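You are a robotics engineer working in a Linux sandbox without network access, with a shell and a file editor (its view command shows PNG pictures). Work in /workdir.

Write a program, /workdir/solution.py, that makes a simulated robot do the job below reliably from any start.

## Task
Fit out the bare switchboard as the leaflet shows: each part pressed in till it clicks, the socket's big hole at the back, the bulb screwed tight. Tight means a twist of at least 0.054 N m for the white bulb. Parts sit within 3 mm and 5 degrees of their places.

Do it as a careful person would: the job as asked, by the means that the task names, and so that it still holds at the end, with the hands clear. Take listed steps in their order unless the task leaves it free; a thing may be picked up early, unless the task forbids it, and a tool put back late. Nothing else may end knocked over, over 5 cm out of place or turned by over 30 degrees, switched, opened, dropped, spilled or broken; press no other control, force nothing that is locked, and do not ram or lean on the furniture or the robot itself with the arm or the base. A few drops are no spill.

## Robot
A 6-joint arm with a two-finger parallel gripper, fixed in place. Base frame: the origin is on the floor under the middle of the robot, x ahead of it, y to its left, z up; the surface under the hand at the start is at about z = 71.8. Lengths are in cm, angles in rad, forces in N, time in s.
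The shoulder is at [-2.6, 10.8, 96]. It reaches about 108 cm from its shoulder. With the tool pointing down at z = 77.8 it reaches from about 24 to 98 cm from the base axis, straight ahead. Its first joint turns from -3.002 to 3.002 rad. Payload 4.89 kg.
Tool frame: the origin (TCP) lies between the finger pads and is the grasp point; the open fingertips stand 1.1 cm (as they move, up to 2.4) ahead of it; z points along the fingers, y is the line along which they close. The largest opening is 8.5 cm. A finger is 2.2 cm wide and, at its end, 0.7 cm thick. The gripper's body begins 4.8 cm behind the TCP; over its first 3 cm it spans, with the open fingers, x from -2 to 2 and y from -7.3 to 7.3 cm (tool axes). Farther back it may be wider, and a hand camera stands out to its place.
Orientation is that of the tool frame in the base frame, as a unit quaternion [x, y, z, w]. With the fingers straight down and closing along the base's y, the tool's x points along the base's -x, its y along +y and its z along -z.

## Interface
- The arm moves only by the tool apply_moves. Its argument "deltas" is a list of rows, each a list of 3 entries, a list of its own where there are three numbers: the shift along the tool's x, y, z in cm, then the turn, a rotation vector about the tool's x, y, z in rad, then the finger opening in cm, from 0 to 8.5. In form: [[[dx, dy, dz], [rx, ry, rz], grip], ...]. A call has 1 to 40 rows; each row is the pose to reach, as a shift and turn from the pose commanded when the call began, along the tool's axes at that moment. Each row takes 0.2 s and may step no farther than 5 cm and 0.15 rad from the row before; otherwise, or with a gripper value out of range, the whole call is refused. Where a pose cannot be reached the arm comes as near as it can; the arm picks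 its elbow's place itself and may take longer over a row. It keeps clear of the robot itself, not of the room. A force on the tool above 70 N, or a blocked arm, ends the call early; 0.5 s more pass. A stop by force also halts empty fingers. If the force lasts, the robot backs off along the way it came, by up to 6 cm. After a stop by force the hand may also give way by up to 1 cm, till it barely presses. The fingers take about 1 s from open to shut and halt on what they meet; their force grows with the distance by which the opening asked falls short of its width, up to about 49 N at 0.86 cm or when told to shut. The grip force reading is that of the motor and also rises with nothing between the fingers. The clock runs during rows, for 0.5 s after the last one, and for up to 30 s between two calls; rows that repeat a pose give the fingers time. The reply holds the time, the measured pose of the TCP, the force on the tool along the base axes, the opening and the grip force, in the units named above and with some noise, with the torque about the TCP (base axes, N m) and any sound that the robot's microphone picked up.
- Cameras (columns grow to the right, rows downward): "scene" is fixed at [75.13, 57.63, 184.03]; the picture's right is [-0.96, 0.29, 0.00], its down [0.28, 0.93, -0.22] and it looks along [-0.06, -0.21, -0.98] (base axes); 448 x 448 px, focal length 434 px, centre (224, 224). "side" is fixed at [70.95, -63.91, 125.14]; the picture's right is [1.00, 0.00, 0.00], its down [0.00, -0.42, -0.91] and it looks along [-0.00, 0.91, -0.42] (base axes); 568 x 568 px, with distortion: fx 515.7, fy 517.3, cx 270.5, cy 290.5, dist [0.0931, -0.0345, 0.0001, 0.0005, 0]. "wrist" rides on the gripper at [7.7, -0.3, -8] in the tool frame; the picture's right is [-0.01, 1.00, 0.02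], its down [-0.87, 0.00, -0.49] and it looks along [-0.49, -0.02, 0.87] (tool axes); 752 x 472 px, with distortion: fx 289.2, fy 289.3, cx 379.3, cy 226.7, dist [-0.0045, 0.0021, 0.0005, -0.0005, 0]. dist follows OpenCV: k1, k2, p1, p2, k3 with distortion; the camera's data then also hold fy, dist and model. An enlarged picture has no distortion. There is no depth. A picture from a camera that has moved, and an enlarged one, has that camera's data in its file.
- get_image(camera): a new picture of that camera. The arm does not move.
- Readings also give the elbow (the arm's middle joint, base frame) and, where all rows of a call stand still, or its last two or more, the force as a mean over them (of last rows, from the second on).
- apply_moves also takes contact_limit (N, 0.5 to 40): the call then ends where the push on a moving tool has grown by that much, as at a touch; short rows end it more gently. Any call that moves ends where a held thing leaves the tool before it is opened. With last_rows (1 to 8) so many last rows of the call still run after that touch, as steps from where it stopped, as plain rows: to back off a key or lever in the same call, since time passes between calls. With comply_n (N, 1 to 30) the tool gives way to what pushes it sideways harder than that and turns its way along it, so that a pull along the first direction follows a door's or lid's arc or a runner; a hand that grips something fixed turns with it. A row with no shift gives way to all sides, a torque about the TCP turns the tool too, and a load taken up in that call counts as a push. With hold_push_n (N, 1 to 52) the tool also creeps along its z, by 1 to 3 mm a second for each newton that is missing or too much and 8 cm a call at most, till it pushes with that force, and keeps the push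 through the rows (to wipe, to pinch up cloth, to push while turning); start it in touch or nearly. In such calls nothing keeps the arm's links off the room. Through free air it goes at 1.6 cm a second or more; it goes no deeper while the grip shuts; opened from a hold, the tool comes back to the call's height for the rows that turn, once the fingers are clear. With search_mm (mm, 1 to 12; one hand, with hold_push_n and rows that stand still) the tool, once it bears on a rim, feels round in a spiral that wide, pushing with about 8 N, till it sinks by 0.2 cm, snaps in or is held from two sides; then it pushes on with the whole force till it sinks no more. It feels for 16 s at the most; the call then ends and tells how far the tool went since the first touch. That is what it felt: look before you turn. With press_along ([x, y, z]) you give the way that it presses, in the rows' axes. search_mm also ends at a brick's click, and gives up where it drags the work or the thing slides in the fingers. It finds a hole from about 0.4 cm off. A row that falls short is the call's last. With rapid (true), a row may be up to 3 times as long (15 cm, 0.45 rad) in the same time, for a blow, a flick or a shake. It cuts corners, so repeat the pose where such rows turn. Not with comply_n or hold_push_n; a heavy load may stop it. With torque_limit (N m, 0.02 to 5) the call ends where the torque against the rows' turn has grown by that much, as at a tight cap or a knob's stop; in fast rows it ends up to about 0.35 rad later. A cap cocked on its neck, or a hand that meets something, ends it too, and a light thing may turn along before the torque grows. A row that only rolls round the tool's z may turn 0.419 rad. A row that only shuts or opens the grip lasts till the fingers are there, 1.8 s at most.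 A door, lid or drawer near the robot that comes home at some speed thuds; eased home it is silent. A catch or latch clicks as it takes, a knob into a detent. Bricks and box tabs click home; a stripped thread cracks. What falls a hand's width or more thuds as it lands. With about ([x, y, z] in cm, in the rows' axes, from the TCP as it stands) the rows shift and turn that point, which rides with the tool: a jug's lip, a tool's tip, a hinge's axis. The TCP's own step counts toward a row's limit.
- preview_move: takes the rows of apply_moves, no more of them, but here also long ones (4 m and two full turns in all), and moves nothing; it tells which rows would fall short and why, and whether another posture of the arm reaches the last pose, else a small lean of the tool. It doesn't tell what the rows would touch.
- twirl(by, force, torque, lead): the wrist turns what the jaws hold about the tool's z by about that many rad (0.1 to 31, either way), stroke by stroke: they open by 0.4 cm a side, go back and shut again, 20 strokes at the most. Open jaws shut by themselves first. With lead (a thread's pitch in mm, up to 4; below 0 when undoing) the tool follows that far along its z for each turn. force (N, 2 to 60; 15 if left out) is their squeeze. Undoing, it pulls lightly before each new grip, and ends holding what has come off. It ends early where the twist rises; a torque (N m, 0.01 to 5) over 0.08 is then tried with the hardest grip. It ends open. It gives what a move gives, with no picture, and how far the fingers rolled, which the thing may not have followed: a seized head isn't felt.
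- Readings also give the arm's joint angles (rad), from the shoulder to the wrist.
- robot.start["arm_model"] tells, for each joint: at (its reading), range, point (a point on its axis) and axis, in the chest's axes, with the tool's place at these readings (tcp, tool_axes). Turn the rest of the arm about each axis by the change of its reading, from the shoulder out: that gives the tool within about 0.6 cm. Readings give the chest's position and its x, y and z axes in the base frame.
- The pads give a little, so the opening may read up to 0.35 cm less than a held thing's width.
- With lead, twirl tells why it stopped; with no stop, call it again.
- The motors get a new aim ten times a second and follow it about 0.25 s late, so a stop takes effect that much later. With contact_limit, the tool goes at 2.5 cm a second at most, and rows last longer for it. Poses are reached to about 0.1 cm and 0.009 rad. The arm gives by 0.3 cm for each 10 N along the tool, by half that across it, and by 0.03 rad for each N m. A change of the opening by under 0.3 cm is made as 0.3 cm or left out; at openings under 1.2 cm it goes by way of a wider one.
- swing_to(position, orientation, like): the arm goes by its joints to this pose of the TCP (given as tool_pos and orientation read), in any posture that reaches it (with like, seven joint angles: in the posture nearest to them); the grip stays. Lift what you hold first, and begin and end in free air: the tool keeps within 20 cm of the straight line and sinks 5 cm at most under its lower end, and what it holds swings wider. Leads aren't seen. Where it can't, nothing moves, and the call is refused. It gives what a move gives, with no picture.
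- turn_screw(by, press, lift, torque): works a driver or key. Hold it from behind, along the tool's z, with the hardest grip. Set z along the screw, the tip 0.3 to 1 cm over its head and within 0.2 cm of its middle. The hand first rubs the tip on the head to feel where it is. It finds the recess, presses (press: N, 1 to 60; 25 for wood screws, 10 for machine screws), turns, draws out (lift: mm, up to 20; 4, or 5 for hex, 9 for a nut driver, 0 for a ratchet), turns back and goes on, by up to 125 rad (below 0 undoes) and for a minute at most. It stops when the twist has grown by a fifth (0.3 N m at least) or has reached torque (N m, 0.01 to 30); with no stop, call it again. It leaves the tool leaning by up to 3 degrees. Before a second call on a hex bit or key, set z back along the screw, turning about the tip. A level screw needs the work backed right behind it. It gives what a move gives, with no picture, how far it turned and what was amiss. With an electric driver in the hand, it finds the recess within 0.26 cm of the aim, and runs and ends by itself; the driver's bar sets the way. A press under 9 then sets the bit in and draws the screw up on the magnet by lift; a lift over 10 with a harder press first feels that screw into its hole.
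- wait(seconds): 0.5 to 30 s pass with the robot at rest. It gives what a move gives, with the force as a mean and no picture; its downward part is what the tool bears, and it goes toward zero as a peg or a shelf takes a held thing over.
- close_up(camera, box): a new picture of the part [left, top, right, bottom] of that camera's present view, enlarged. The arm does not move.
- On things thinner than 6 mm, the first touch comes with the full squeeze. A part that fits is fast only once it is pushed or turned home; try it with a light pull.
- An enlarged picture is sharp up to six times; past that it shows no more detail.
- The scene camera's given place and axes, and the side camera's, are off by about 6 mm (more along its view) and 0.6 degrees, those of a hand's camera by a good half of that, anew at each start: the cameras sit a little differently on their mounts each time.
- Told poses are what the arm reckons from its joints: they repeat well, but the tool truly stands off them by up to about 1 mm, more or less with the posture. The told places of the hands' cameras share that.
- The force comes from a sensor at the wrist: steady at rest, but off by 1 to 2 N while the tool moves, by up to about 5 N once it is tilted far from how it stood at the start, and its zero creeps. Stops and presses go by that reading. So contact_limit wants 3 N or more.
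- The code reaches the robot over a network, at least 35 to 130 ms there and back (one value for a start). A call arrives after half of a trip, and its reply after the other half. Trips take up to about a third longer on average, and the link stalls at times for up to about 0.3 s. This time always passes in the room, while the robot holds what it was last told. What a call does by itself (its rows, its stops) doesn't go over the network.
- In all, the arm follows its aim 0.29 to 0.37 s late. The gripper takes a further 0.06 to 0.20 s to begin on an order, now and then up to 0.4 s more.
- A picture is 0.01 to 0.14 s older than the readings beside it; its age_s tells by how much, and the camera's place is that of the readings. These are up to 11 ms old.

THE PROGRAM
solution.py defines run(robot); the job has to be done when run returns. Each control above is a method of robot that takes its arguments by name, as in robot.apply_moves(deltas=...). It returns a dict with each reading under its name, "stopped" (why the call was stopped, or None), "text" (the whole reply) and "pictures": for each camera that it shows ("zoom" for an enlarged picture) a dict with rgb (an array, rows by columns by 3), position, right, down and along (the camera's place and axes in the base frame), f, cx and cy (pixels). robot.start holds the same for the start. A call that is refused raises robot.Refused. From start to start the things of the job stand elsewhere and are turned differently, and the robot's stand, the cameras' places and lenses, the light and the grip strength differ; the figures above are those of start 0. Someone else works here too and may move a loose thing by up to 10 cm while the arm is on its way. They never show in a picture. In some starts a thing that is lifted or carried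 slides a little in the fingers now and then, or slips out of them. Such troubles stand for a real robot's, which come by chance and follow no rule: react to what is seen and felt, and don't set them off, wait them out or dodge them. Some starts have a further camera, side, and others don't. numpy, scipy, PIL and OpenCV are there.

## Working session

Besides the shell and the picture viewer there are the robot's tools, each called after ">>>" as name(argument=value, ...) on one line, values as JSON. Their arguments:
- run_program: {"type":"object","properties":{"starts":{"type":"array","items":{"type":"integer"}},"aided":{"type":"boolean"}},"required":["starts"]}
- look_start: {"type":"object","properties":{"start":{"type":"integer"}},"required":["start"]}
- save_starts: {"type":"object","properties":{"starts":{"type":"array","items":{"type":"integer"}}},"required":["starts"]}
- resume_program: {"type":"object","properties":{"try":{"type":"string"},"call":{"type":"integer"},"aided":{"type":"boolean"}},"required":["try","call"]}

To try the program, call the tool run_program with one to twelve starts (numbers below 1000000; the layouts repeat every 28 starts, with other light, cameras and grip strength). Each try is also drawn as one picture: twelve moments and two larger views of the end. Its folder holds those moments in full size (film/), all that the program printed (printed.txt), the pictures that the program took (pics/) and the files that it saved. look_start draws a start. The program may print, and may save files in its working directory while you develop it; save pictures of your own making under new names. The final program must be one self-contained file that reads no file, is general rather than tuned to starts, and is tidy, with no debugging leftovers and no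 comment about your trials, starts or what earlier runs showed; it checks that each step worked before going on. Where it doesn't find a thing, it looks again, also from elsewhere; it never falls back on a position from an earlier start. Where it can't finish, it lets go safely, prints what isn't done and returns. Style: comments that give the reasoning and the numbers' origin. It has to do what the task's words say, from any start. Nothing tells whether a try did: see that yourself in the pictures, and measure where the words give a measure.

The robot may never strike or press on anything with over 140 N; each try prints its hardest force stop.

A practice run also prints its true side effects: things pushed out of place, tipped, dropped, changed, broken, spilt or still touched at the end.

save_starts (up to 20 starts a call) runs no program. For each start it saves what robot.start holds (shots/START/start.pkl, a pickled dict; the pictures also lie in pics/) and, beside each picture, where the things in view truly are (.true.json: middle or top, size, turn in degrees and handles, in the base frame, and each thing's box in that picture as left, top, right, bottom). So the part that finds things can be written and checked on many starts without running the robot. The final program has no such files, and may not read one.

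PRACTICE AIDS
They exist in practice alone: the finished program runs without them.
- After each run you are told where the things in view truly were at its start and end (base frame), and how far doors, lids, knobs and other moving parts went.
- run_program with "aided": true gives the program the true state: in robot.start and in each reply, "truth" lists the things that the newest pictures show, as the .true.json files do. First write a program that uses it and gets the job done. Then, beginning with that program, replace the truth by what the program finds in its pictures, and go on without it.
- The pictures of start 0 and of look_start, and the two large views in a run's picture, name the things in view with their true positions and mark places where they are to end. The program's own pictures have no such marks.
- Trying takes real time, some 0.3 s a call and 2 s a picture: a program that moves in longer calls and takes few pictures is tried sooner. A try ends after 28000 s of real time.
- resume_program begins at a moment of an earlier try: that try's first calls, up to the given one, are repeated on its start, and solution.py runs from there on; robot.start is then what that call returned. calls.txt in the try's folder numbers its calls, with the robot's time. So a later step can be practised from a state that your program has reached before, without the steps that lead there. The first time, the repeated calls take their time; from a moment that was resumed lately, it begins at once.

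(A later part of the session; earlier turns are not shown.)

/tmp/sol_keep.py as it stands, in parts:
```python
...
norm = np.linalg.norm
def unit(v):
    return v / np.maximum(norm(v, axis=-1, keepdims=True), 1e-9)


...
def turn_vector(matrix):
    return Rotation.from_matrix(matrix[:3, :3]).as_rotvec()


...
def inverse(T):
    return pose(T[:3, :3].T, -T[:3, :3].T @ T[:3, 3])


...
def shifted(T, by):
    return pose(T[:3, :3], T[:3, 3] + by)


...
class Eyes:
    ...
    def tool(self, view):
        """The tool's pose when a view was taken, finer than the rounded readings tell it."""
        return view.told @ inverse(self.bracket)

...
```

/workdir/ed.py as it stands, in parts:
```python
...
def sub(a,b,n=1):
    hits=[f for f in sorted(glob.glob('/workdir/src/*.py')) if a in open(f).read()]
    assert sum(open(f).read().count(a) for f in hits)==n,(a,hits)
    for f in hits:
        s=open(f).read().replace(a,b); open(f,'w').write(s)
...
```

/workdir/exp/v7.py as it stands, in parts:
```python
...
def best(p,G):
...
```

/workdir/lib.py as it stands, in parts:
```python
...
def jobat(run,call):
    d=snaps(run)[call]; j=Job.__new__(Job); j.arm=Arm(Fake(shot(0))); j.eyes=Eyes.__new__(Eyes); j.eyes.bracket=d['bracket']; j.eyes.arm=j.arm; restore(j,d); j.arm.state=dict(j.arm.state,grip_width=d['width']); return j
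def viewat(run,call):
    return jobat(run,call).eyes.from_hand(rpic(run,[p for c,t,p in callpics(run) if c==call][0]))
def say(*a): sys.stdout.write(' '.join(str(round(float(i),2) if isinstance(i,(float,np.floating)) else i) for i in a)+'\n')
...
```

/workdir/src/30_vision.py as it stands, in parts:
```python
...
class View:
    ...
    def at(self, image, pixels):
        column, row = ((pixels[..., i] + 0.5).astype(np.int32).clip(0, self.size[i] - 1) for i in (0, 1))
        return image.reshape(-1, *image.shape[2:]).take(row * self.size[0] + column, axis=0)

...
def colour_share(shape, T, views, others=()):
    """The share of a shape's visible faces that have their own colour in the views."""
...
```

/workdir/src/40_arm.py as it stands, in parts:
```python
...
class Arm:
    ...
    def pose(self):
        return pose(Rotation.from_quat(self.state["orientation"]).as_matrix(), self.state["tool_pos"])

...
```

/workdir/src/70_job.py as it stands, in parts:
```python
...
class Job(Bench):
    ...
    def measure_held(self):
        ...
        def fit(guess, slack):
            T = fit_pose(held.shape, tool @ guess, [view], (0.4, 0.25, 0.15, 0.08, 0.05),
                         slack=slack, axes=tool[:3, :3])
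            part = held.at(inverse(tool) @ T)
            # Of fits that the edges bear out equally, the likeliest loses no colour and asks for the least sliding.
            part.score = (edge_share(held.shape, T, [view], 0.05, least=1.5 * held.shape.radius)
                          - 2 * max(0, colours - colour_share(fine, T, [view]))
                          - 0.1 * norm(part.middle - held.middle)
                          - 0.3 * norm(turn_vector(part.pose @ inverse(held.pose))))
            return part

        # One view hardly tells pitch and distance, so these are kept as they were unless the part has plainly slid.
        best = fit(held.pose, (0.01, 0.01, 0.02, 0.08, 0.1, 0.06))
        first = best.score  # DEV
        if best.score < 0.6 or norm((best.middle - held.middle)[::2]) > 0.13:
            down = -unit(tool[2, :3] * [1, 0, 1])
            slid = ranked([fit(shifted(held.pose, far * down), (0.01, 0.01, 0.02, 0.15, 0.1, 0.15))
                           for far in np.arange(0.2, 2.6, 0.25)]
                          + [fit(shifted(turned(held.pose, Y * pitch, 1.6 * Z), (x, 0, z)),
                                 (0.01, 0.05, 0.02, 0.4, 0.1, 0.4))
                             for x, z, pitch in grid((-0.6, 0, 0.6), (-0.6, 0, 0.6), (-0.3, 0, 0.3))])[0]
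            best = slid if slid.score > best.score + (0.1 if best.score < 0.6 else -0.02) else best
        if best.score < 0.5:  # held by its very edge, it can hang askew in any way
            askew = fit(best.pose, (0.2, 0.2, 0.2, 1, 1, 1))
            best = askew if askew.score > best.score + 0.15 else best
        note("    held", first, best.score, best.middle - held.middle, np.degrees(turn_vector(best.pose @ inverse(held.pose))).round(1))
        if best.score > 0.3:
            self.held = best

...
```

```bash
cd /workdir && cat src/40_arm.py src/45_ground.py src/60_plan.py
```

```text
# ------------------------------------------------------------------ the arm


class Arm:
    """Absolute moves on top of the robot's relative rows, and the kinematics of its elbow-up posture."""

    ROW_SHIFT, ROW_TURN = 4.5, 0.135  # a row may step 5 cm and 0.15 rad

    def __init__(self, robot):
        self.robot, self.state, self.opening = robot, robot.start, WIDE_OPEN
        self.aim, self.zero, self.clicks = self.pose, np.zeros(3), 0
        self.given = np.zeros(3)  # how far the tool has given way sideways under the present push
        self.pops = []  # where the hand was when a part was heard to come out of its catch
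        model = robot.start["arm_model"]
        point, axis = np.array(model["point"]), np.array(model["axis"])
        self.base = point[0] + robot.start["chest position"]
        self.limits = np.array(model["range"]) + [0.06, -0.06]
        self.limits[1, 0] = -0.2  # leaning back any farther, the upper arm can meet the mast on the stand
        self.limits[2] = 0  # the readings list a joint that this arm lacks
        self.upper, self.fore = (norm(np.cross(point[i + 1] - point[i], axis[1])) for i in (2, 3))
        self.aside = (point[5] - point[0]) @ axis[1]
        self.wrist = abs((point[6] - point[5]) @ axis[5])
        self.hand = (model["tcp"] - point[5]) @ axis[6]

    @property
    def pose(self):
        return pose(Rotation.from_quat(self.state["orientation"]).as_matrix(), self.state["tool_pos"])

    @property
    def width(self):
        return self.state["grip_width"]

    @property
    def force(self):
        """A mean over still rows is the steadier reading, but a stop makes it out of date."""
        steady = "mean force" in self.state and not self.state["stopped"]
        return np.array(self.state["mean force" if steady else "contact_force"]) - self.zero

    def tare(self):
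        """The force's zero creeps, and changes with the tool's tilt; call this at rest in free air."""
        self.zero = self.zero + self.force

    def joints(self, T):
        """The joint angles for a tool pose, or for the nearest one if it lies too far."""
        wrist = T[:3, 3] - self.hand * T[:3, 2] - self.base
        pan = heading(wrist) - np.arcsin(min(1, self.aside / norm(wrist[:2])))
        out, side = np.array([np.cos(pan), np.sin(pan), 0]), np.array([-np.sin(pan), np.cos(pan), 0])
        link = unit(np.cross(T[:3, 2], side))
        far, up = (wrist - self.wrist * link) @ out, (wrist - self.wrist * link)[2]
        cosine = (far ** 2 + up ** 2 - self.upper ** 2 - self.fore ** 2) / (2 * self.upper * self.fore)
        bend = np.arccos(np.clip(cosine, -1, 1))
        lift = np.arctan2(far, up) - np.arctan2(self.fore * np.sin(bend), self.upper + self.fore * np.cos(bend))
        return np.array([pan, lift, 0, bend, lift + bend + np.arctan2(link[2], link @ out),
                         np.arccos(np.clip(T[:3, 2] @ side, -1, 1)), np.arctan2(link @ T[:3, 1], -link @ T[:3, 0])])

    def reaches(self, T, least_bend=0.3, leeway=0.0):
        """Whether the arm can work at a tool pose. An elbow bent by less than 0.3 rad gains under 1 cm of reach and
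        follows poorly; with the hand near the wrist's own axis, small turns of the tool need large ones of joints."""
        q, (low, high) = self.joints(T), self.limits.T
        return (((low - leeway <= q) & (q <= high + leeway)).all()
                and q[3] > least_bend and np.sin(q[5]) > 0.45 - 4 * leeway)

    def passes(self, T):
        """The same with some leeway, so that a pose at the very limit can always be left again."""
        return self.reaches(T, 0.15, 0.04)

    def orientation(self, q):
        out, side = np.array([np.cos(q[0]), np.sin(q[0]), 0]), np.array([-np.sin(q[0]), np.cos(q[0]), 0])
        rise = q[4] - q[1] - q[3]
        link = np.cos(rise) * out + np.sin(rise) * Z
        z = np.cross(side, link) * np.sin(q[5]) + side * np.cos(q[5])
        return np.column_stack([-link, np.cross(link, z), z]) @ turn(Z * q[6])

    def links(self, T):
        """Points along the axes of the wrist and the forearm, which are all within 6 cm of their axes."""
        q = self.joints(T)
        out, side = np.array([np.cos(q[0]), np.sin(q[0]), 0]), np.array([-np.sin(q[0]), np.cos(q[0]), 0])
        third = T[:3, 3] - self.hand * T[:3, 2]
        second = third - self.wrist * unit(np.cross(T[:3, 2], side))
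        first = second - self.aside * side
        elbow = self.base + self.upper * (np.sin(q[1]) * out + np.cos(q[1]) * Z)
        return np.vstack([np.linspace(a, b, n)
                          for a, b, n in ((third, second, 3), (second, first, 4), (first, elbow, 8))])

    def line(self, A, B, step=ROW_SHIFT):
        """Rows from A to B: the TCP goes straight, and the tool turns the way that its joints allow."""
        qa, qb = self.joints(A), self.joints(B)
        turns = [self.orientation(q) for q in np.linspace(qa, qb, 9)]
        angle = 8 * max(norm(turn_vector(a.T @ b)) for a, b in zip(turns, turns[1:]))
        n = int(max(norm(B[:3, 3] - A[:3, 3]) / step, angle / self.ROW_TURN)) + 1
        return [pose(self.orientation(qa + (qb - qa) * t), A[:3, 3] + (B - A)[:3, 3] * t)
                for t in np.arange(1, n) / n] + [B]

    def call(self, name, **arguments):
        self.state = getattr(self.robot, name)(**arguments)
        if "out of reach" in self.state["text"] and not self.state["stopped"]:
            self.state["stopped"] = "out of reach"
        self.aim = self.pose
        sounds = " ".join(line for line in self.state["text"].splitlines() if line.startswith("heard"))
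        if "snap" in sounds or "click" in sounds:
            self.clicks += 1
            self.pops = [place for place in self.pops if norm((place - self.aim[:3, 3])[:2]) > 3.5]
        if "pop" in sounds:
            self.pops.append(self.aim[:3, 3])
        if sounds: note("   ", sounds, self.state["time"])  # DEV
        return self.state

    def follow(self, poses, **options):
        """Go through the poses. Returns why the robot stopped, or None."""
        for i in range(0, len(poses), 22):  # 22 rows turn by less than pi, so their rotation vectors stay smooth
            start, goal = self.aim, poses[i:i + 22][-1]
            steps = [inverse(start) @ T for T in poses[i:i + 22]]
            rows = [[T[:3, 3].round(4).tolist(), turn_vector(T).round(5).tolist(), self.opening] for T in steps]
            if self.call("apply_moves", deltas=rows, **options)["stopped"] or "hold_push_n" in options:
                break
            # Rows count from the pose last commanded, which is not told. Unloaded, the tool stays within a
            # millimetre of it, so the measured pose slowly corrects the one reckoned here.
            off = np.r_[turn_vector(self.pose @ inverse(goal)), (self.pose - goal)[:3, 3]]
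            share = 0 if norm(self.force) > 4 else 1 if norm(off[3:]) > 0.25 or norm(off[:3]) > 0.025 else 0.2
            self.aim = shifted(turned(goal, share * off[:3], goal[:3, 3]), share * off[3:])
        return self.state["stopped"]

    def move(self, T, step=ROW_SHIFT, **options):
        return self.follow(self.line(self.aim, T, step), **options)

    def stay(self, rows=2, **options):
        return self.follow([self.aim] * rows, **options)

    def jaws(self, opening):
        self.opening = float(np.clip(opening, 0, WIDE_OPEN))
        self.stay()

    def rise(self, height, step=2.0):
        """Go straight up; at full stretch, come a little nearer to the robot on the way."""
        inward = unit((self.base - self.aim[:3, 3]) * [1, 1, 0])
        goals = [shifted(self.aim, height * Z + back * inward) for back in (0, 0.3, 0.6, 1.2, 2.5)]
        return self.move(next((T for T in goals if self.joints(T)[3] > 0.15), goals[-1]), step)

    def push(self, force, relieve=False, **options):
        """Press straight down, whichever way the tool leans. Under that load the arm also bends sideways and
        jams the part; to relieve that, the tool gives way by the 0.15 mm that each newton across it stands for."""
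        if tilt(self.aim) < np.pi - 0.05:
            options["press_along"] = (-self.aim[2, :3]).round(4).tolist()
        way = relieve * self.force * [0.015, 0.015, 0]
        stopped = self.follow([shifted(self.aim, way)] * 5, hold_push_n=force, **options)
        self.given = np.zeros(3) if stopped else self.given + way  # a stop sets the commanded pose anew

    def ease(self):
        """Take the load off after a push without ever pulling, for a part has 4 mm of play in its catch.
        The arm is wound up by 1 cm for each 13 to 24 N, so a step takes off about three quarters of the load.
        It takes back as much of the way given, which would else lever the part out."""
        for _ in range(5):
            load = self.state["contact_force"][2] - self.zero[2]  # as it is now, not the push's mean
            if abs(load) < 2.5:
                break
            self.follow([shifted(self.aim, Z * load / 24 - 0.75 * self.given)] * 3)
            self.given = 0.25 * self.given
        note("    eased", self.force)
        self.aim, self.given = self.pose, np.zeros(3)


# ------------------------------------------------------------------ what is in the way


class Ground:
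    """The height of everything on the table, as a map. What is clear of it can also be reached from above."""

    CELL, HALF = 0.15, 480

    def __init__(self, middle, solids, known, berth=0.0):
        """solids are the corners of convex things; known are points round the part of the counter that was seen;
        berth is how far the arm and the body of the hand are to keep off them sideways."""
        self.origin = middle[:2] - self.HALF * self.CELL
        outside = np.ones((2 * self.HALF,) * 2, np.uint8)
        cv2.fillConvexPoly(outside, cv2.convexHull(self.cells(known, clip=False).astype(np.int32)), 0)
        # Behind the work stand jars and a stove, which are not mapped: the ground there is taken to rise steeply.
        beyond = cv2.distanceTransform(outside, cv2.DIST_L2, 3) * self.CELL
        self.exact = (middle[2] + np.clip(2.5 * (beyond - 3), 0, 12.5)).astype(np.float32)
        for corners in solids:
            self.add(corners)
        self.tight = cv2.dilate(self.exact, np.ones((3, 3)))  # grown sideways by 1.5 mm
        disc = cv2.getStructuringElement(cv2.MORPH_ELLIPSE, (2 * round(berth / self.CELL) + 1,) * 2)
        self.wide = cv2.dilate(self.exact, disc)
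        self.roomy = cv2.dilate(self.wide, np.ones((19, 19)))  # by 1.35 cm more, as fast moves cut corners

    def cells(self, points, clip=True):
        cells = np.rint((points[..., :2] - self.origin) / self.CELL).astype(int)
        return np.clip(cells, 0, 2 * self.HALF - 1) if clip else cells

    def add(self, corners):
        planes = np.unique(ConvexHull(corners).equations.round(5), axis=0)
        (x0, y0), (x1, y1) = self.cells(corners).min(0), self.cells(corners).max(0) + 1
        flat = np.dstack(np.meshgrid(np.arange(x0, x1), np.arange(y0, y1))) * self.CELL + self.origin
        up = planes[:, 2] >= 0
        bound = -(flat @ planes[:, :2].T + planes[:, 3]) / np.where(up, np.maximum(planes[:, 2], 1e-7), planes[:, 2])
        top, bottom = bound[..., up].min(2), bound[..., ~up].max(2)
        window = self.exact[y0:y1, x0:x1]
        window[...] = np.where(top >= bottom, np.maximum(window, top), window)

    def level(self, points):
        return points[..., 2] - self.gaps(points, self.exact)

    def gaps(self, points, heights):
        cells = self.cells(points)
        return points[..., 2] - heights[cells[..., 1], cells[..., 0]]

    def hand_gap(self, T, opening):
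        """How far the hand could sink before it comes too near to something; the fingers may come nearer."""
        fingers, rest = hand_points(round(opening, 1))
        return min(self.gaps(apply(T, fingers), self.tight).min() - 0.1,
                   self.gaps(apply(T, rest), self.wide).min() - 0.35)

    def arm_gap(self, links):
        skin = links[:, None] + 6 * unit(grid((-1, 0, 1), (-1, 0, 1), (-1, 0)))
        return self.gaps(skin, self.wide).min()


# ------------------------------------------------------------------ choosing grasps


Grasp = collections.namedtuple("Grasp", "pose width cost")  # the tool's pose in the part's frame
Target = collections.namedtuple("Target", "pose cost slack")  # a pose for the part; how far short of it will do
Plan = collections.namedtuple("Plan", "cost frame grasp opening target")  # frame: the part's pose that the grasp is for


@functools.lru_cache(None)
def grasps(name, scale):
    """All ways to grip a part: each pair of faces, pitched about the closing axis, at many places on the pads.
    A grasp costs less the more of the faces it covers, and the farther the part may slide without leaving the pads."""
    kind, shape, found = KINDS[name], part_shape(name, scale), []
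    # The bulb is taken by its cap only where its glass is hemmed in. The adaptor's second grip lies 1 cm
    # off the middle of its pins, so that a push cants them.
    rank_cost = {"bulb": 2, "adaptor": 1.2}.get(name, 0.15)
    for rank, (axis, width, middle, size) in enumerate(kind["grips"]):
        width, y = width * scale, Y if axis is None else axis
        up = X if y is Z else Z
        square = np.column_stack([np.cross(up, y), y, -up])
        face = grid(np.linspace(-0.5, 0.5, 21), [0], np.linspace(-0.5, 0.5, 21)) * [size[0], 0, size[1]] * scale
        hand = np.vstack(hand_points(round(width + 0.2, 1)))
        hand = hand[norm(hand, axis=1) < 8]
        for pitch, aside, depth in grid(np.radians(range(-180, 180, 6)), (0, 0.4, -0.4, 0.7, -0.7),
                                        (-0.3, 0, 0.2, 0.3, 0.4, 0.6, 0.8, 1.1)):
            pads = face @ turn(Y * pitch) + [aside, 0, -depth]  # the faces, from the middle of the fingertips
            inside = np.minimum(PAD_WIDTH / 2 - abs(pads[:, 0]), -pads[:, 2])
            if inside.max() < 0.45:
                continue
            held = face[inside > 0]
            cost = (1 - min(1, norm(np.ptp(held, axis=0) * [0.4, 0, 1]) / 1.4) + 0.6 * abs(held[:, 0].mean())
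                    + 3 * (PAD_WIDTH / 2 - inside.max()) + 0.3 * abs(aside) + rank_cost * rank)
            for flip in (0,) if axis is None else (0, np.pi):
                T = (pose(square @ turn(Z * flip) @ turn(Y * pitch), middle * scale)
                     @ pose(place=(-aside, 0, depth - tip_reach(width))))
                if shape.distance(apply(T, hand)).min() > 0.03:
                    found.append(Grasp(T, width, cost))
    return found


@functools.lru_cache(None)
def flanks(name):
    """The part's axes that point up when it lies still on a side: the middle of its bulk is then over a face."""
    shape = part_shape(name, 1.0)
    hulls = [ConvexHull(corners) for corners in shape.solids]
    middle = np.average([(hull.min_bound + hull.max_bound) / 2 for hull in hulls], 0, [hull.volume for hull in hulls])
    planes = np.unique(ConvexHull(shape.corners).equations.round(4), axis=0)
    depths = -planes @ np.r_[middle, 1]
    ups = []
    for i in np.argsort(depths):
        down = planes[i, :3]
        feet = middle + depths[i] * down + np.outer((-0.06, 0.06), unit(Z - down[2] * down))
        if abs(down[2]) < 0.6 and (feet @ planes[:, :3].T + planes[:, 3]).max() < 0.002:
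            ways = [-down] if KINDS[name]["folds"] else [side * norm(down[:2]) * X - down[2] * Z for side in (1, -1)]
            ups += [way for way in ways if all(way @ up < 0.8 for up in ups)]
    return ups


def frames(part):
    """The part's pose; for a round part, that turned about its axis in steps from where its y is level."""
    if part.kind["folds"]:
        return [part.pose]
    z = part.pose[:3, 2]
    y = unit(np.cross(z, Z if abs(z[2]) < 0.99 else X))
    R = np.column_stack([np.cross(y, z), y, z])
    return [pose(R @ turn(Z * spin), part.pose[:3, 3]) for spin in np.radians(range(0, 360, 15))]


def lean(T):
    """How far a tool pose is from pointing straight down."""
    return np.arccos(np.clip(-T[..., 2, 2], -1, 1))


class Planner:
    """Weighs grasps and targets against the arm's reach and the things in the way. margin is the room
    that the hand has to spare as it grips; closing, if given, is the way along which the fingers are to close."""

    MOST_LEAN = 1.4

    def __init__(self, arm, ground, margin=0.0, closing=None):
        self.arm, self.ground, self.margin, self.closing = arm, ground, margin, closing

    def strain(self, T):
        """The cost of a posture; infinite unless the arm can also come down to it from 4 cm above."""
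        arm = self.arm
        if not (arm.reaches(T) and arm.reaches(shifted(T, 4 * Z), 0.2)) or self.ground.arm_gap(arm.links(T)) < 0:
            return np.inf
        q = arm.joints(T)
        return 0.08 * q[6] ** 2 + 8 * max(0, abs(q[6]) - 2.75) + 2 * max(0, 0.5 - q[3])

    def pick(self, T, width):
        """(cost, opening) for gripping with the tool at T: the wider the fingers can open, the better."""
        if self.ground.hand_gap(T, width) >= self.margin:
            for cost, more in ((0, 1.6), (0.25, 1.0), (1.0, 0.5)):
                if all(self.ground.hand_gap(T, width + share * more) >= self.margin for share in (1, 0.5)):
                    return cost + self.strain(T), width + max(0.4, 0.75 * more)
        return np.inf, None

    def place(self, hold, width, targets, lean_cost, worst=np.inf):
        """The (cost, target) that suits best for a part gripped with the tool at hold in its frame."""
        best = worst, None
        tools = np.reshape([target.pose for target in targets], (-1, 4, 4)) @ hold
        least = np.where(lean(tools) < self.MOST_LEAN,
                         [target.cost for target in targets] + lean_cost * lean(tools), np.inf)
        for i in np.argsort(least):
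            if least[i] >= best[0]:
                break
            short = -min(self.ground.hand_gap(tools[i], width + more) for more in (0, 0.7))
            if short <= targets[i].slack:
                cost = least[i] + self.strain(tools[i]) + (0.5 + 0.5 * short if short > 0 else 0)
                best = min(best, (cost, targets[i]), key=lambda item: item[0])
        return best if best[1] else (np.inf, None)

    def plans(self, part, poses, targets, lean_cost, worst, within=0.0):
        """For each of these poses of the part, the best Plan to bring it to one of the targets; but only those
        within so much of the cheapest. The likeliest grasps are weighed first, so that most need not be."""
        if not (poses and targets):
            return []
        options, best, placings = grasps(part.name, part.scale), {}, {}
        fingers = np.array([grasp.pose[:3, 2] for grasp in options])
        leans = np.arccos(np.clip(-np.array(poses)[:, 2, :3] @ fingers.T, -1, 1))
        first = np.where(leans < self.MOST_LEAN, [grasp.cost for grasp in options] + leans * (0.5 + leans), np.inf)
        if self.closing is not None:
            closings = np.array(poses)[:, :3, :3] @ np.array([grasp.pose[:3, 1] for grasp in options]).T
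            first[abs(self.closing @ closings) < 0.7] = np.inf
        leans = np.arccos(np.clip(-fingers @ np.array([target.pose[2, :3] for target in targets]).T, -1, 1))
        then = np.where(leans < self.MOST_LEAN, [target.cost for target in targets] + lean_cost * leans, np.inf).min(1)
        pairs = np.argwhere(first + then < worst)
        for k, i in pairs[np.argsort((first + then)[tuple(pairs.T)])]:
            grasp, bound = options[i], min(worst, best[k].cost if k in best else worst) - first[k, i] - 0.05
            if then[i] < bound:
                cost, opening = self.pick(poses[k] @ grasp.pose, grasp.width)
                if cost + then[i] < bound and i not in placings:
                    then[i], placings[i] = self.place(grasp.pose, grasp.width, targets, lean_cost, worst - first[k, i])
                if cost + then[i] < bound:
                    best[k] = Plan(first[k, i] + cost + then[i], poses[k], grasp, opening, placings[i])
                    worst = min(worst, best[k].cost + within)
        return sorted((plan for plan in best.values() if plan.cost <= worst), key=lambda plan: plan.cost)

    def plan(self, part, targets, lean_cost, worst=12.0):
        """The best Plan to bring a part from where it is to one of the targets, or None."""
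        return next(iter(self.plans(part, frames(part), targets, lean_cost, worst)), None)
```

```bash
cd /workdir && cat src/50_bench.py; cat exp/z8.py; cat ed.py
```

```text
# ------------------------------------------------------------------ the workplace


class Trouble(Exception):
    """A step did not work as planned."""


class NoWay(Trouble):
    """A move was not begun, as it has no room."""


class Lost(Trouble):
    """A thing was sought everywhere, in vain."""


class Bench:
    """What is known of the workplace, how it is found out, and how to get about in it."""

    def __init__(self, robot):
        self.arm = Arm(robot)
        self.eyes = Eyes(robot, self.arm)
        self.table, self.scale = ROUGH_TABLE, 1.0
        self.board = self.tray = self.leaflet = None
        self.loose, self.clutter = [], []  # Parts lying about; places of things that are no parts, such as eggshells
        self.felt = []  # places where a fingertip may have met something unseen
        self.picked = []  # places where parts have lain, so nothing else stands there
        self.fitted = []  # Parts, posed in the board's frame
        self.held = None  # a Part, posed in the tool frame

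    # ---- the map

    def on_board(self, place):
        return apply(self.board, np.multiply(place, self.scale))

    def bearing(self, point):
        return heading(point - self.arm.base)

    def inward(self, point):
        return unit((self.arm.base - point) * [1, 1, 0])

    @property
    def assembly(self):
        return board_shape(self.scale, len(self.fitted))

    def board_solids(self):
        return [apply(self.board, corners) for corners in self.assembly.solids]

    def tray_solids(self):
        return [] if self.tray is None else [apply(self.tray, corners * self.scale) for _, corners in TRAY_SOLIDS]

    def ground(self, without=None, with_board=True, berth=0.75):
        solids = self.leaflet + self.tray_solids() + (self.board_solids() if with_board else [])
        solids += [rod(1.6, -1.8, 1.3, n=8) + place for place in self.clutter]
        solids += [rod(0.4, -1, 0, n=8) + place for place in self.felt]
        solids += [apply(part.pose, corners)
                   for part in self.loose if part is not without for corners in part.shape.solids]
        known = [circle(45, 0) + self.arm.base, self.on_board(oblong(34, 22, 0))] + self.tray_solids()
        known += [circle(5, 0) + place for place in self.picked + [part.middle for part in self.loose]]
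        middle = self.board[:3, 3] + 20 * self.inward(self.board[:3, 3])
        return Ground(np.r_[middle[:2], self.table], solids, np.vstack(known), berth)

    # ---- getting about

    def room(self, ground, T, heights):
        """The height to spare under the hand, its load and the arm."""
        points = np.vstack(hand_points(round(float(np.clip(self.arm.width, 0, WIDE_OPEN)), 1)))[::3]
        if self.held:
            points = np.vstack([points, apply(self.held.pose, self.held.shape.corners)])
        return min(ground.gaps(apply(T, points), heights).min(), ground.arm_gap(self.arm.links(T)))

    def route(self, goal):
        """Rows to the goal: straight if that is clear, else up, across and down, as low as will do.
        Where there is no room for a wide berth, the rows are short, so that they cut no corners."""
        arm, ground, start = self.arm, self.ground(), self.arm.aim

        def clear(rows, heights, spare):
            return all(arm.passes(T) and self.room(ground, T, heights) > spare for T in rows)

        brisk = 2.2 if self.held else arm.ROW_SHIFT  # a part that slips out at speed tumbles far
        for heights, step in ((ground.roomy, brisk), (ground.wide, 1.5), (ground.tight, 0.8)):
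            rows = arm.line(start, goal, step)
            if clear([start] + rows, heights, 1.5):
                return rows
            for lift, back in sorted(itertools.product((0, 2, 4, 7, 11, 16, 24), (0, 2, 6, 14, 25)), key=sum):
                level = max(start[2, 3], goal[2, 3]) + lift
                a, b = (shifted(T, Z * (level - T[2, 3]) + back * self.inward(T[:3, 3])) for T in (start, goal))
                up, across, down = arm.line(start, a, 2.2), arm.line(a, b, step), arm.line(b, goal, 2)
                if clear([a] + across, heights, 1.5) and clear(up + down[:-1], ground.tight, 0):
                    return up + across + down
        raise NoWay("no clear way there")

    def travel(self, goal):
        stopped = self.arm.follow(self.route(goal) + [goal] * 2)
        if stopped:
            raise Trouble(f"stopped on the way: {stopped}")
        self.arm.tare()

    def go_to_any(self, poses):
        ground = self.ground()
        for T in poses:
            if self.arm.reaches(T) and self.room(ground, T, ground.roomy) > 2:
                with contextlib.suppress(NoWay):
                    return self.travel(T)
        raise NoWay("no place to look from")

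    def look(self, point, radius, side=0.0, yaw=0.0):
        """Move to where the point is in clear view, and take its picture."""
        distance = max(20, radius / np.tan(self.eyes.field_half))
        self.go_to_any(self.eyes.vantage(point, distance + more, self.bearing(point) + yaw, lean, side)
                       for more in (0, 6, 14) for lean in (0.1, 0.25, 0.4, 0.6))
        return self.zoom(point, radius)

    def zoom(self, point, radius):
        view = self.eyes.zoom(point, radius)
        for corners in self.held.shape.solids if self.held else ():
            view.cover(apply(self.eyes.tool(view) @ self.held.pose, rounded(corners, 0.08)))
        return view

    # ---- finding the large things

    def look_round(self):
        """Find the board and the leaflet from afar, measure board and camera from near, then find the tray."""
        start = self.arm.pose[:3, 3]
        for swing in (0, 0.5, -0.6):  # the arm may hide the board from the scene camera
            if swing:
                self.stand_back(self.bearing(start) + swing)
            scene = self.eyes.scene()
            middle = scene.on_level(scene.centre, self.table + BOARD_HEIGHT)
            share, self.board, self.scale = find_board(scene, middle, 50, SIZES)
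            if share > 0.62:
                break
        front, leaflet = self.locate_leaflet()
        for _ in range(4):
            if self.calibrate():
                break
        else:
            raise Trouble("the switchboard was not found")
        front.pose = front.told @ self.eyes.mount
        self.place_leaflet(front, leaflet, 6)
        self.locate_tray()

    def post(self, bearing, lean=0.0):
        """A tool pose over the counter's front edge, higher than anything on it."""
        R = turn(Z * bearing)
        return pose(R @ DOWN @ turn(-Y * lean), np.r_[(self.arm.base + 52 * R[:, 0])[:2], self.table + 35])

    def stand_back(self, bearing):
        """Look out over the counter from a post. The way there is an arc, since a straight one would fold
        the arm back against its mast."""
        first = self.bearing(self.arm.aim[:3, 3])
        angles = np.linspace(first, bearing, 1 + int(abs(bearing - first) / 0.35), endpoint=False)
        posts = [self.arm.aim] + [self.post(angle) for angle in angles] + [self.post(bearing, 0.55)] * 2
        self.arm.follow([T for a, b in zip(posts, posts[1:]) for T in self.arm.line(a, b)])

    def beside_board(self, swing):
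        """The point on the table that lies so many rad round the robot from the board."""
        return self.arm.base + turn(Z * swing) @ (np.r_[self.board[:2, 3], self.table] - self.arm.base)

    def locate_leaflet(self):
        """The leaflet is the one tall thing near the work. Returns a view of it, and its place."""
        for swing in (-0.4, 0.4, -0.7, -0.15):
            self.stand_back(self.bearing(self.beside_board(swing)))
            view = self.eyes.wide()
            place = self.place_leaflet(view, self.beside_board(swing), 30)
            if place is not None:
                return view, place
        raise Trouble("the leaflet was not found")

    def place_leaflet(self, view, near, radius):
        share, T, scale = find_leaflet(view, np.r_[near[:2], self.table], radius)
        note("leaflet", share, T[:3, 3], heading(T[:, 0]), scale)
        if share < 0.52:
            return None
        self.leaflet = [apply(T, corners * scale) for corners in (LEAFLET_BULK, LEAFLET_FOOT)]
        return T[:3, 3]

    def calibrate(self):
        """Measure the board's pose and size and the camera's mount from five views with the wrist turned
        different ways. False if they disagree, as when the board was moved meanwhile."""
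        self.eyes.mount = np.eye(4)
        views, found = [self.look(self.board[:3, 3], 16)], []
        share, board, scale = find_board(views[0], np.r_[self.board[:2, 3], self.table + BOARD_HEIGHT], 16, SIZES)
        note("board", share, board[:3, 3], scale)
        if share < 0.5:
            return False
        # One view can't tell size from distance, so the table's rough height settles both for now.
        eye = views[0].eye
        farther = (eye[2] - self.table) / (eye[2] - board[2, 3] + BOARD_HEIGHT * scale)
        middle, scale = eye + (board[:3, 3] - eye) * farther, round(scale * farther, 3)
        self.board, self.scale = levelled(pose(board[:3, :3], middle)), scale
        for yaw in (None, 0.3, 1.9, -1.3, -2.6):
            if yaw is not None:
                self.go_to_any(self.eyes.vantage(middle + back * self.inward(middle), distance,
                                                 self.bearing(middle) + yaw)
                               for distance in (19, 24, 30) for back in (0, 3, 6, 9, 13, 18))
                views.append(self.eyes.zoom(middle, 12))
            _, T, _ = find_board(views[-1], middle, 4, [scale])  # half a turn of the wrist doubles the mount's error
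            T = fit_pose(board_shape(scale), T, views[-1:], (0.3, 0.15), slack=(0.02, 0.02, 0.1, 2, 2, 1))
            found.append(Edges(board_shape(scale), T, views[-1], 0.2))

        def unpack(x):
            return shifted(turned(self.board, Z * x[0], middle), x[1:4]), pose(turn(x[4:7]), x[7:10]), 1 + x[10]

        def misfit(x, spread):
            T, mount, growth = unpack(x)
            errors = np.concatenate([e.errors(T, e.view.told @ mount, growth) for e in found]) / spread
            weights = np.concatenate([20 * e.strength * e.length / max(100, e.length.sum()) for e in found])
            # The mount is told to be off by about 0.35 cm and 0.007 rad.
            return np.r_[np.sign(errors) * np.sqrt(weights * np.log1p(errors ** 2)), x[4:7] / 0.007, x[7:10] / 0.35]

        x = np.zeros(11)
        for spread in (0.5, 0.1, 0.02):
            x = least_squares(misfit, x, args=(spread,)).x
        board, mount, growth = unpack(x)
        agreed = [(abs(e.errors(board, e.view.told @ mount, growth)) < 0.1) @ e.length / max(40, e.length.sum())
                  for e in found]
        note("calibration", x, np.array(agreed))
        if min(agreed) < 0.5:
            return False
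        self.board, self.scale = board, round(scale * growth, 4)
        self.eyes.cast = np.median(np.vstack([view.greys() for view in views]), 0)  # the counter round it is grey
        self.table = board[2, 3] - BOARD_HEIGHT * self.scale
        # With the tool always down, the views can't tell the camera's height on it from the board's: a touch can.
        error = self.feel_board()
        note("touch", error)
        if abs(error) > 1.3:
            return False
        self.board, self.table = shifted(board, Z * error), self.table + error
        self.eyes.mount = shifted(mount, -error * self.eyes.bracket[2, :3])
        return edge_share(board_shape(self.scale), self.board, [self.look(middle, 10)], 0.1) > 0.6

    def feel_board(self):
        """How much higher than thought the board's top is, felt with shut fingers between its rows of holes."""
        arm, spot = self.arm, self.on_board((-1, -0.5, 0))
        yaw = self.bearing(spot) + wrap(2 * (heading(self.board[:, 0]) - self.bearing(spot) - np.pi / 2)) / 2
        arm.opening = 0.0
        leans = [turn(Z * yaw) @ DOWN @ turn(-Y * lean) for lean in (0, 0.15, 0.3, 0.5)]
        self.go_to_any(pose(R, spot + height * Z - tip_reach(0) * R[:, 2]) for height in (3, 5) for R in leans)
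        arm.stay(3)
        arm.move(shifted(arm.aim, Z * (spot[2] + 1.2 + tip_reach(0) - arm.aim[2, 3])), 0.5, contact_limit=4)
        arm.move(shifted(arm.aim, -2.8 * Z), 0.15, contact_limit=4)
        tips = apply(arm.pose, oblong(PAD_WIDTH, 1, tip_reach(0)))[:, 2].min()
        arm.move(shifted(arm.pose, 5 * Z + self.inward(spot)), 2)
        arm.jaws(WIDE_OPEN)
        return tips - spot[2]

    def locate_tray(self):
        """Seek the tray on either side of the board, and confirm it in a view of its own."""
        for swing in (0.4, -0.4, 0.7, 0.0):
            tray = pose(place=self.beside_board(swing) + 6 * self.inward(self.beside_board(swing)))
            for shown, radius in ((20, 24), (15, 8)):
                view = self.look(tray[:3, 3], shown)
                view.cover(self.on_board(box(26.6, 16.6, -3.6, 0)))
                share, tray = find_tray(view, np.r_[tray[:2, 3], self.table], radius, self.scale)
                note("tray", share, tray[:3, 3], heading(tray[:, 0]))
            if share > 0.5:
                self.tray = levelled(tray, self.table)
                return
        raise Trouble("the tray with the parts was not found")

    def check_board(self, *views):
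        """Whether the views show the board still about where it was. If so, its pose is brought up to date.
        The fit leaves the height free: seen at a graze, the arm's error of 1 mm in it would pass for 3 mm sideways."""
        share, seen = max((fit_board(views, self.board, self.assembly, reaches + (0.25, 0.15, 0.08), LEVEL)
                           for reaches in ((), (0.9, 0.6, 0.4))), key=lambda item: item[0])
        note("    board", share, (seen - self.board)[:3, 3])
        if share > 0.55:
            self.board = levelled(seen, self.board[2, 3])
        return share > 0.55

    def require_board(self):
        view = self.zoom(self.arm.pose[:3, 3], 15)
        if not self.check_board(view):
            raise Trouble("the switchboard is no longer where it was")
        return view

    def locate_board(self):
        """Make sure of the board's place from above; someone may have moved it."""
        for shown, side in ((13, 0), (13, 0.3), (20, -0.3), (13, 0), (13, 0.3)):
            view = self.look(self.board[:3, 3], shown, side)
            if self.check_board(view):
                return
            share, seen, _ = find_board(view, self.board[:3, 3], shown + 3, [self.scale], len(self.fitted))
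            note("    board sought", share, seen[:3, 3])
            if share > 0.45:
                self.board = levelled(seen, self.board[2, 3])
        raise Trouble("the switchboard was not found again")

    # ---- finding the parts

    def wanted(self):
        return [name for name, _ in STEPS[len(self.fitted):]]

    def inspect(self, point, radius, lost=None):
        """Look at a spot from the left and the right, and bring the map of it up to date. Returns the parts seen."""
        views = [self.look(point, radius, side) for side in (0.35, -0.35)]
        support = Ground(np.r_[point[:2], self.table], self.tray_solids() + self.board_solids(), circle(200, 0))
        sockets = np.vstack([apply(self.tray, RACK_HOLES * self.scale), self.on_board([seat for _, seat in STEPS])])
        others = [(self.assembly, self.board), (Shape(TRAY_SOLIDS, (), self.scale, 3), shifted(self.tray, -0.1 * Z))]
        spotter = Spotter(views, support, sockets, others, self.scale)

        def covered(place):
            return norm((place - point)[:2]) < 1.6 * radius - 1 and spotter.shows(place, 2.5)

        kept = [part for part in self.loose if not covered(part.middle)]
        known = kept + [part.at(self.board @ part.pose) for part in self.fitted]
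        spotter.others += obstacles(kept)
        found, strange = spotter.parts(sorted(set(self.wanted())), point, 1.6 * radius,
                                       [part for part in self.loose if covered(part.middle)], known, lost)
        self.loose = found + [part for part in kept if all(other.distance(part.middle) > 0 for other in found)]
        strange += [place for place in self.clutter
                    if not covered(place) and all(part.distance(place) > 1 for part in found)]
        self.clutter = [place for place in strange if place[2] < self.board[2, 3]]  # none lies on the board
        note("    seen", [(p.name, round(float(p.score), 2), round(np.degrees(tilt(p.pose)))) for p in found], len(strange))
        return found

    def search(self, middle, enough, lost=None, spots=14):
        """Inspect spots ever farther round middle, till enough is found. The spots overlap by a part's size."""
        inward = self.inward(middle)
        offsets = grid((0, 1, -1, 2, -2), (0, 1, -1, 2, -2)) @ [19 * np.cross(Z, inward), 12 * inward]
        for offset in sorted(offsets, key=norm)[:spots]:
            spot = np.r_[(middle + offset)[:2], self.table + 2]
            if not enough() and 40 < norm((spot - self.arm.base)[:2]) < 108:
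                with contextlib.suppress(NoWay):
                    self.inspect(spot, 11, lost)

    def survey(self):
        def all_seen():
            seen = [part.name for part in self.loose]
            return all(seen.count(name) >= self.wanted().count(name) for name in self.wanted())
        self.search(self.tray[:3, 3], all_seen, spots=9)

    def find(self, name, last_seen):
        """A part of this name, freshly measured from near. If it is not where it was, seek it round there."""
        def candidates(parts):
            return sorted((part for part in parts if part.name == name), key=lambda part: norm(part.middle - last_seen))

        for sweep in range(4):
            for _ in range(3):
                for part in candidates(self.loose)[:1]:
                    seen = candidates(self.inspect(part.middle, 7 + 1.5 * sweep, name if sweep else None))
                    if seen and norm(seen[0].middle - part.middle) < 6:
                        return seen[0]
                    self.loose, last_seen = [other for other in self.loose if other is not part], part.middle
            if sweep < 3:
                print(f"Looking for the {name}.")
                self.locate_board()
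                if sweep:
                    self.locate_tray()
                    self.loose = []
                self.search((last_seen, self.tray[:3, 3], self.board[:3, 3])[sweep],
                            lambda: candidates(self.loose), name)
        raise Lost(f"the {name} is nowhere to be seen")


"""in-hand fits: variants on logged pictures, prior shifted to mimic a slide"""
exec(open('lib.py').read())
import os, textwrap, functools as ft, collections
snaps=ft.lru_cache(1)(snaps)
src=open('src/70_job.py').read(); a=src.index('    def measure_held'); base=textwrap.dedent(src[a:src.index('    def let_go')])
sat=base.replace('    tool, fine =','    view.free &= 1 - cv2.erode((view.rgb.min(2) > 243).astype(np.uint8), np.ones((13, 13)))\n    tool, fine =')
def absol(s): return s.replace('- 2 * max(0, colours - colour_share(fine, T, [view]))','+ 2 * (colour_share(fine, T, [view]) - colours)')
V={}
for k,s in dict(old=base,sat=sat,ab=absol(base),both=absol(sat)).items():
    g=dict(globals()); exec(s,g); V[k]=g['measure_held']
rng=np.random.default_rng(int(sys.argv[1])); bad=collections.Counter(); n=0
for r in sorted(glob.glob('runs/041*')+glob.glob('runs/03[378]*'))[::-1][int(sys.argv[1])::2]:
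    run=os.path.basename(r); L=open(r+'/log.txt').read().splitlines()
    for k,l in enumerate(L[:-3]):
        if '  held ' in l and ' board ' in L[k+1] and ' touch ' in L[k+2]:
            c=int(l.split()[0]); true=jobat(run,c+1).held
            if true.name not in ('fuse carrier',) and rng.random()>0.2: continue
            for far in ((0,0.4,0.8) if true.name=='fuse carrier' else (rng.uniform(.3,.9),)):
                res={}; n+=1
                for key,f in V.items():
                    j=jobat(run,c); v=viewat(run,c); j.eyes.zoom=lambda *a:v; j.require_hold=lambda:None
                    down=-unit(j.eyes.tool(v)[2,:3]*[1,0,1]); j.held=true.at(shifted(true.pose,-far*down)); f(j)
                    d=j.held.middle-true.middle; res[key]=(d,np.degrees(norm(turn_vector(j.held.pose@inverse(true.pose)))))
                wrong=[key for key,(d,a) in res.items() if norm(d)>.3 or a>5]
                for key in wrong: bad[key]+=1
                if wrong: say(run,c,true.name,far,{key:(res[key][0],round(res[key][1])) for key in wrong})
    say('--',run,n,dict(bad)); sys.stdout.flush()
import glob
def sub(a,b,n=1):
    hits=[f for f in sorted(glob.glob('/workdir/src/*.py')) if a in open(f).read()]
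    assert sum(open(f).read().count(a) for f in hits)==n,(a,hits)
    for f in hits:
        s=open(f).read().replace(a,b); open(f,'w').write(s)
def block(a,z,b):
    """replace from a up to (not including) z"""
    f,=[f for f in glob.glob('/workdir/src/*.py') if a in open(f).read()]; s=open(f).read(); assert s.count(a)==1; i=s.index(a); k=s.index(z,i+1) if z else len(s)
    open(f,'w').write(s[:i]+b+s[k:])
```

```bash
cd /workdir && . ./env.sh && cp src/70_job.py exp/70_job_041.py && python3 - <<'E'
from ed import *
sub("""            # Of fits that the edges bear out equally, the likeliest loses no colour and asks for the least sliding.
""","""            # Of fits that the edges bear out equally, the likeliest has the right colours and has slid the least.
""")
sub("- 2 * max(0, colours - colour_share(fine, T, [view]))","+ 2 * (colour_share(fine, T, [view]) - colours)")
sub("""        if best.score < 0.6 or norm((best.middle - held.middle)[::2]) > 0.13:
""","""        drawn = best.score > 0.6 and norm((best.middle - held.middle)[::2]) > 0.13  # by edges that lie farther off
        if best.score < 0.75 or drawn:
""")
sub("best.score + (0.1 if best.score < 0.6 else -0.02) else best","best.score + (-0.02 if drawn else 0.1) else best")
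E
cat > exp/z10.py <<'E'
"""in-hand fits: variants on logged pictures, prior shifted to mimic a slide"""
exec(open('lib.py').read())
import os, textwrap, functools as ft, collections
snaps=ft.lru_cache(1)(snaps)
def get(f):
    src=open(f).read(); a=src.index('    def measure_held'); return textwrap.dedent(src[a:src.index('    def let_go')])
V={}
for k,s in dict(old=get('exp/70_job_041.py'),new=get('src/70_job.py')).items():
    g=dict(globals()); exec(s,g); V[k]=g['measure_held']
rng=np.random.default_rng(int(sys.argv[1])+5); bad=collections.Counter(); n=0
for r in sorted(glob.glob('runs/041*')+glob.glob('runs/03[378]*'))[::-1][int(sys.argv[1])::2]:
    run=os.path.basename(r); L=open(r+'/log.txt').read().splitlines()
    for k,l in enumerate(L[:-3]):
        if '  held ' in l and ' board ' in L[k+1] and ' touch ' in L[k+2]:
            c=int(l.split()[0]); true=jobat(run,c+1).held
            if true.name not in ('fuse carrier',) and rng.random()>0.5: continue
            for far in ((0,0.4,0.8) if true.name=='fuse carrier' else (0,rng.uniform(.3,.9),)):
                res={}; n+=1
                for key,f in V.items():
                    j=jobat(run,c); v=viewat(run,c); j.eyes.zoom=lambda *a:v; j.require_hold=lambda:None
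                    down=-unit(j.eyes.tool(v)[2,:3]*[1,0,1]); j.held=true.at(shifted(true.pose,-far*down)); f(j)
                    d=j.held.middle-true.middle; res[key]=(d,np.degrees(norm(turn_vector(j.held.pose@inverse(true.pose)))))
                wrong=[key for key,(d,a) in res.items() if norm(d)>.3 or a>5]
                for key in wrong: bad[key]+=1
                if wrong: say(run,c,true.name,far,{key:(res[key][0],round(res[key][1])) for key in wrong})
    say('--',run,n,dict(bad)); sys.stdout.flush()
E
(timeout 570 python3 exp/z10.py 0 > exp/z10_0.txt 2>&1 & timeout 570 python3 exp/z10.py 1 > exp/z10_1.txt 2>&1; wait); cat exp/z10_0.txt exp/z10_1.txt | cut -c1-200
```

```text
-- 041_start489 11 {}
-- 041_start487 28 {}
-- 041_start485 43 {}
-- 041_start481 58 {}
-- 041_start473 69 {}
-- 041_start424 79 {}
038_start470 418 fuse carrier 0.8 {'old': (array([-0.02, -0.01, -0.81]), 0)}
-- 038_start470 100 {'old': 1}
-- 038_start468 109 {'old': 1}
038_start466 62 bulb holder 0.32 {'old': (array([ 0.11, -0.01, -0.29]), 0)}
038_start466 423 fuse carrier 0.8 {'old': (array([-0.06, -0.  , -0.68]), 18)}
-- 038_start466 128 {'old': 3}
038_start464 391 fuse carrier 0.8 {'old': (array([-0.01,  0.  , -0.8 ]), 0)}
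-- 038_start464 143 {'old': 4}
038_start462 373 fuse carrier 0.8 {'old': (array([-0.05,  0.01, -0.82]), 0)}
-- 038_start462 158 {'old': 5}
038_start460 444 fuse carrier 0.8 {'old': (array([-0.04, -0.01, -0.81]), 0)}
-- 038_start460 177 {'old': 6}
-- 037_start455 192 {'old': 6}
-- 033_start419 211 {'old': 6}
033_start408 401 fuse carrier 0.8 {'old': (array([-0.01,  0.01, -0.8 ]), 0)}
-- 033_start408 228 {'old': 7}
-- 033_start404 243 {'old': 7}
-- 033_start400 254 {'old': 7}
033_start398 411 fuse carrier 0 {'new': (array([-0.11,  0.  ,  0.42]), 0)}
033_start398 411 fuse carrier 0.8 {'old': (array([-0.08, -0.04, -0.79]), 0), 'new': (array([-0.06,  0.01,  0.34]), 0)}
-- 033_start398 271 {'old': 8, 'new': 2}
033_start393 385 fuse carrier 0.8 {'old': (array([-0.03,  0.  , -0.81]), 0)}
-- 033_start393 290 {'old': 9, 'new': 2}
-- 041_start488 13 {}
041_start486 417 fuse carrier 0.8 {'old': (array([-0.01, -0.01, -0.81]), 0)}
-- 041_start486 30 {'old': 1}
-- 041_start484 45 {'old': 1}
041_start474 441 fuse carrier 0.4 {'old': (array([ 0.  , -0.03, -0.4 ]), 0)}
041_start474 441 fuse carrier 0.8 {'old': (array([-0.01, -0.01, -0.8 ]), 0)}
-- 041_start474 54 {'old': 3}
041_start464 418 fuse carrier 0.8 {'old': (array([-0.01, -0.02, -0.8 ]), 0)}
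-- 041_start464 65 {'old': 4}
041_start363 403 fuse carrier 0.8 {'old': (array([-0.02, -0.01, -0.81]), 0)}
-- 041_start363 76 {'old': 5}
-- 038_start469 91 {'old': 5}
-- 038_start467 102 {'old': 5}
038_start465 425 fuse carrier 0.8 {'old': (array([-0.01, -0.01, -0.8 ]), 0)}
-- 038_start465 117 {'old': 6}
-- 038_start463 134 {'old': 6}
-- 038_start461 141 {'old': 6}
-- 038_start459 158 {'old': 6}
037_start448 86 socket 0.34 {'old': (array([ 0.12, -0.02, -0.31]), 0)}
037_start448 382 fuse carrier 0.8 {'old': (array([ 0.01,  0.  , -0.8 ]), 0)}
-- 037_start448 171 {'old': 8}
033_start409 418 fuse carrier 0.8 {'old': (array([-0.02, -0.01, -0.8 ]), 0)}
-- 033_start409 184 {'old': 9}
033_start407 388 fuse carrier 0.8 {'old': (array([-0.06,  0.01, -0.79]), 0)}
-- 033_start407 201 {'old': 10}
-- 033_start403 214 {'old': 10}
-- 033_start399 221 {'old': 10}
-- 033_start395 238 {'old': 10}
033_start392 370 fuse carrier 0.8 {'old': (array([-0.44, -0.  , -0.09]), 0), 'new': (array([-0.44, -0.  , -0.09]), 0)}
-- 033_start392 253 {'old': 11, 'new': 1}
```

```bash
cd /workdir && grep -n -A8 -B4 "^411 " runs/033_start398/log.txt | cut -c1-170 | head -40
```

```text
185-403     weight -1.03
186-406 tray 0.88 [51.95 65.55 72.12] -0.77
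187-408 tray 0.83 [52.02 65.6  72.09] -0.77
188-409     held 0.35 0.67 [0.06 0.03 0.21] [-0.  -0.   0.2]
189:411     held 0.57 0.57 [0. 0. 0.] [-0. -0.  0.]
190-412     board 0.94 [ 0.   -0.02  0.03]
191-415     touch 1.35 [0.02 0.01] 5.99
192-416     light push 1.34
193-417     stop: stopped in row 5: it sank and bears again, or is held from two sides; the commanded pose is now the measured o
194-417     search 0.83 [0.09 0.09] stopped in row 5: it sank and bears again, or is held from two sides; the commanded pose is now the measured one
195-418     heard: snap 740.7
196-418     push 20 0.39 [-3.98 -2.19 15.05] None
197-428     board 0.9 [ 0.01  0.01 -0.  ]
```

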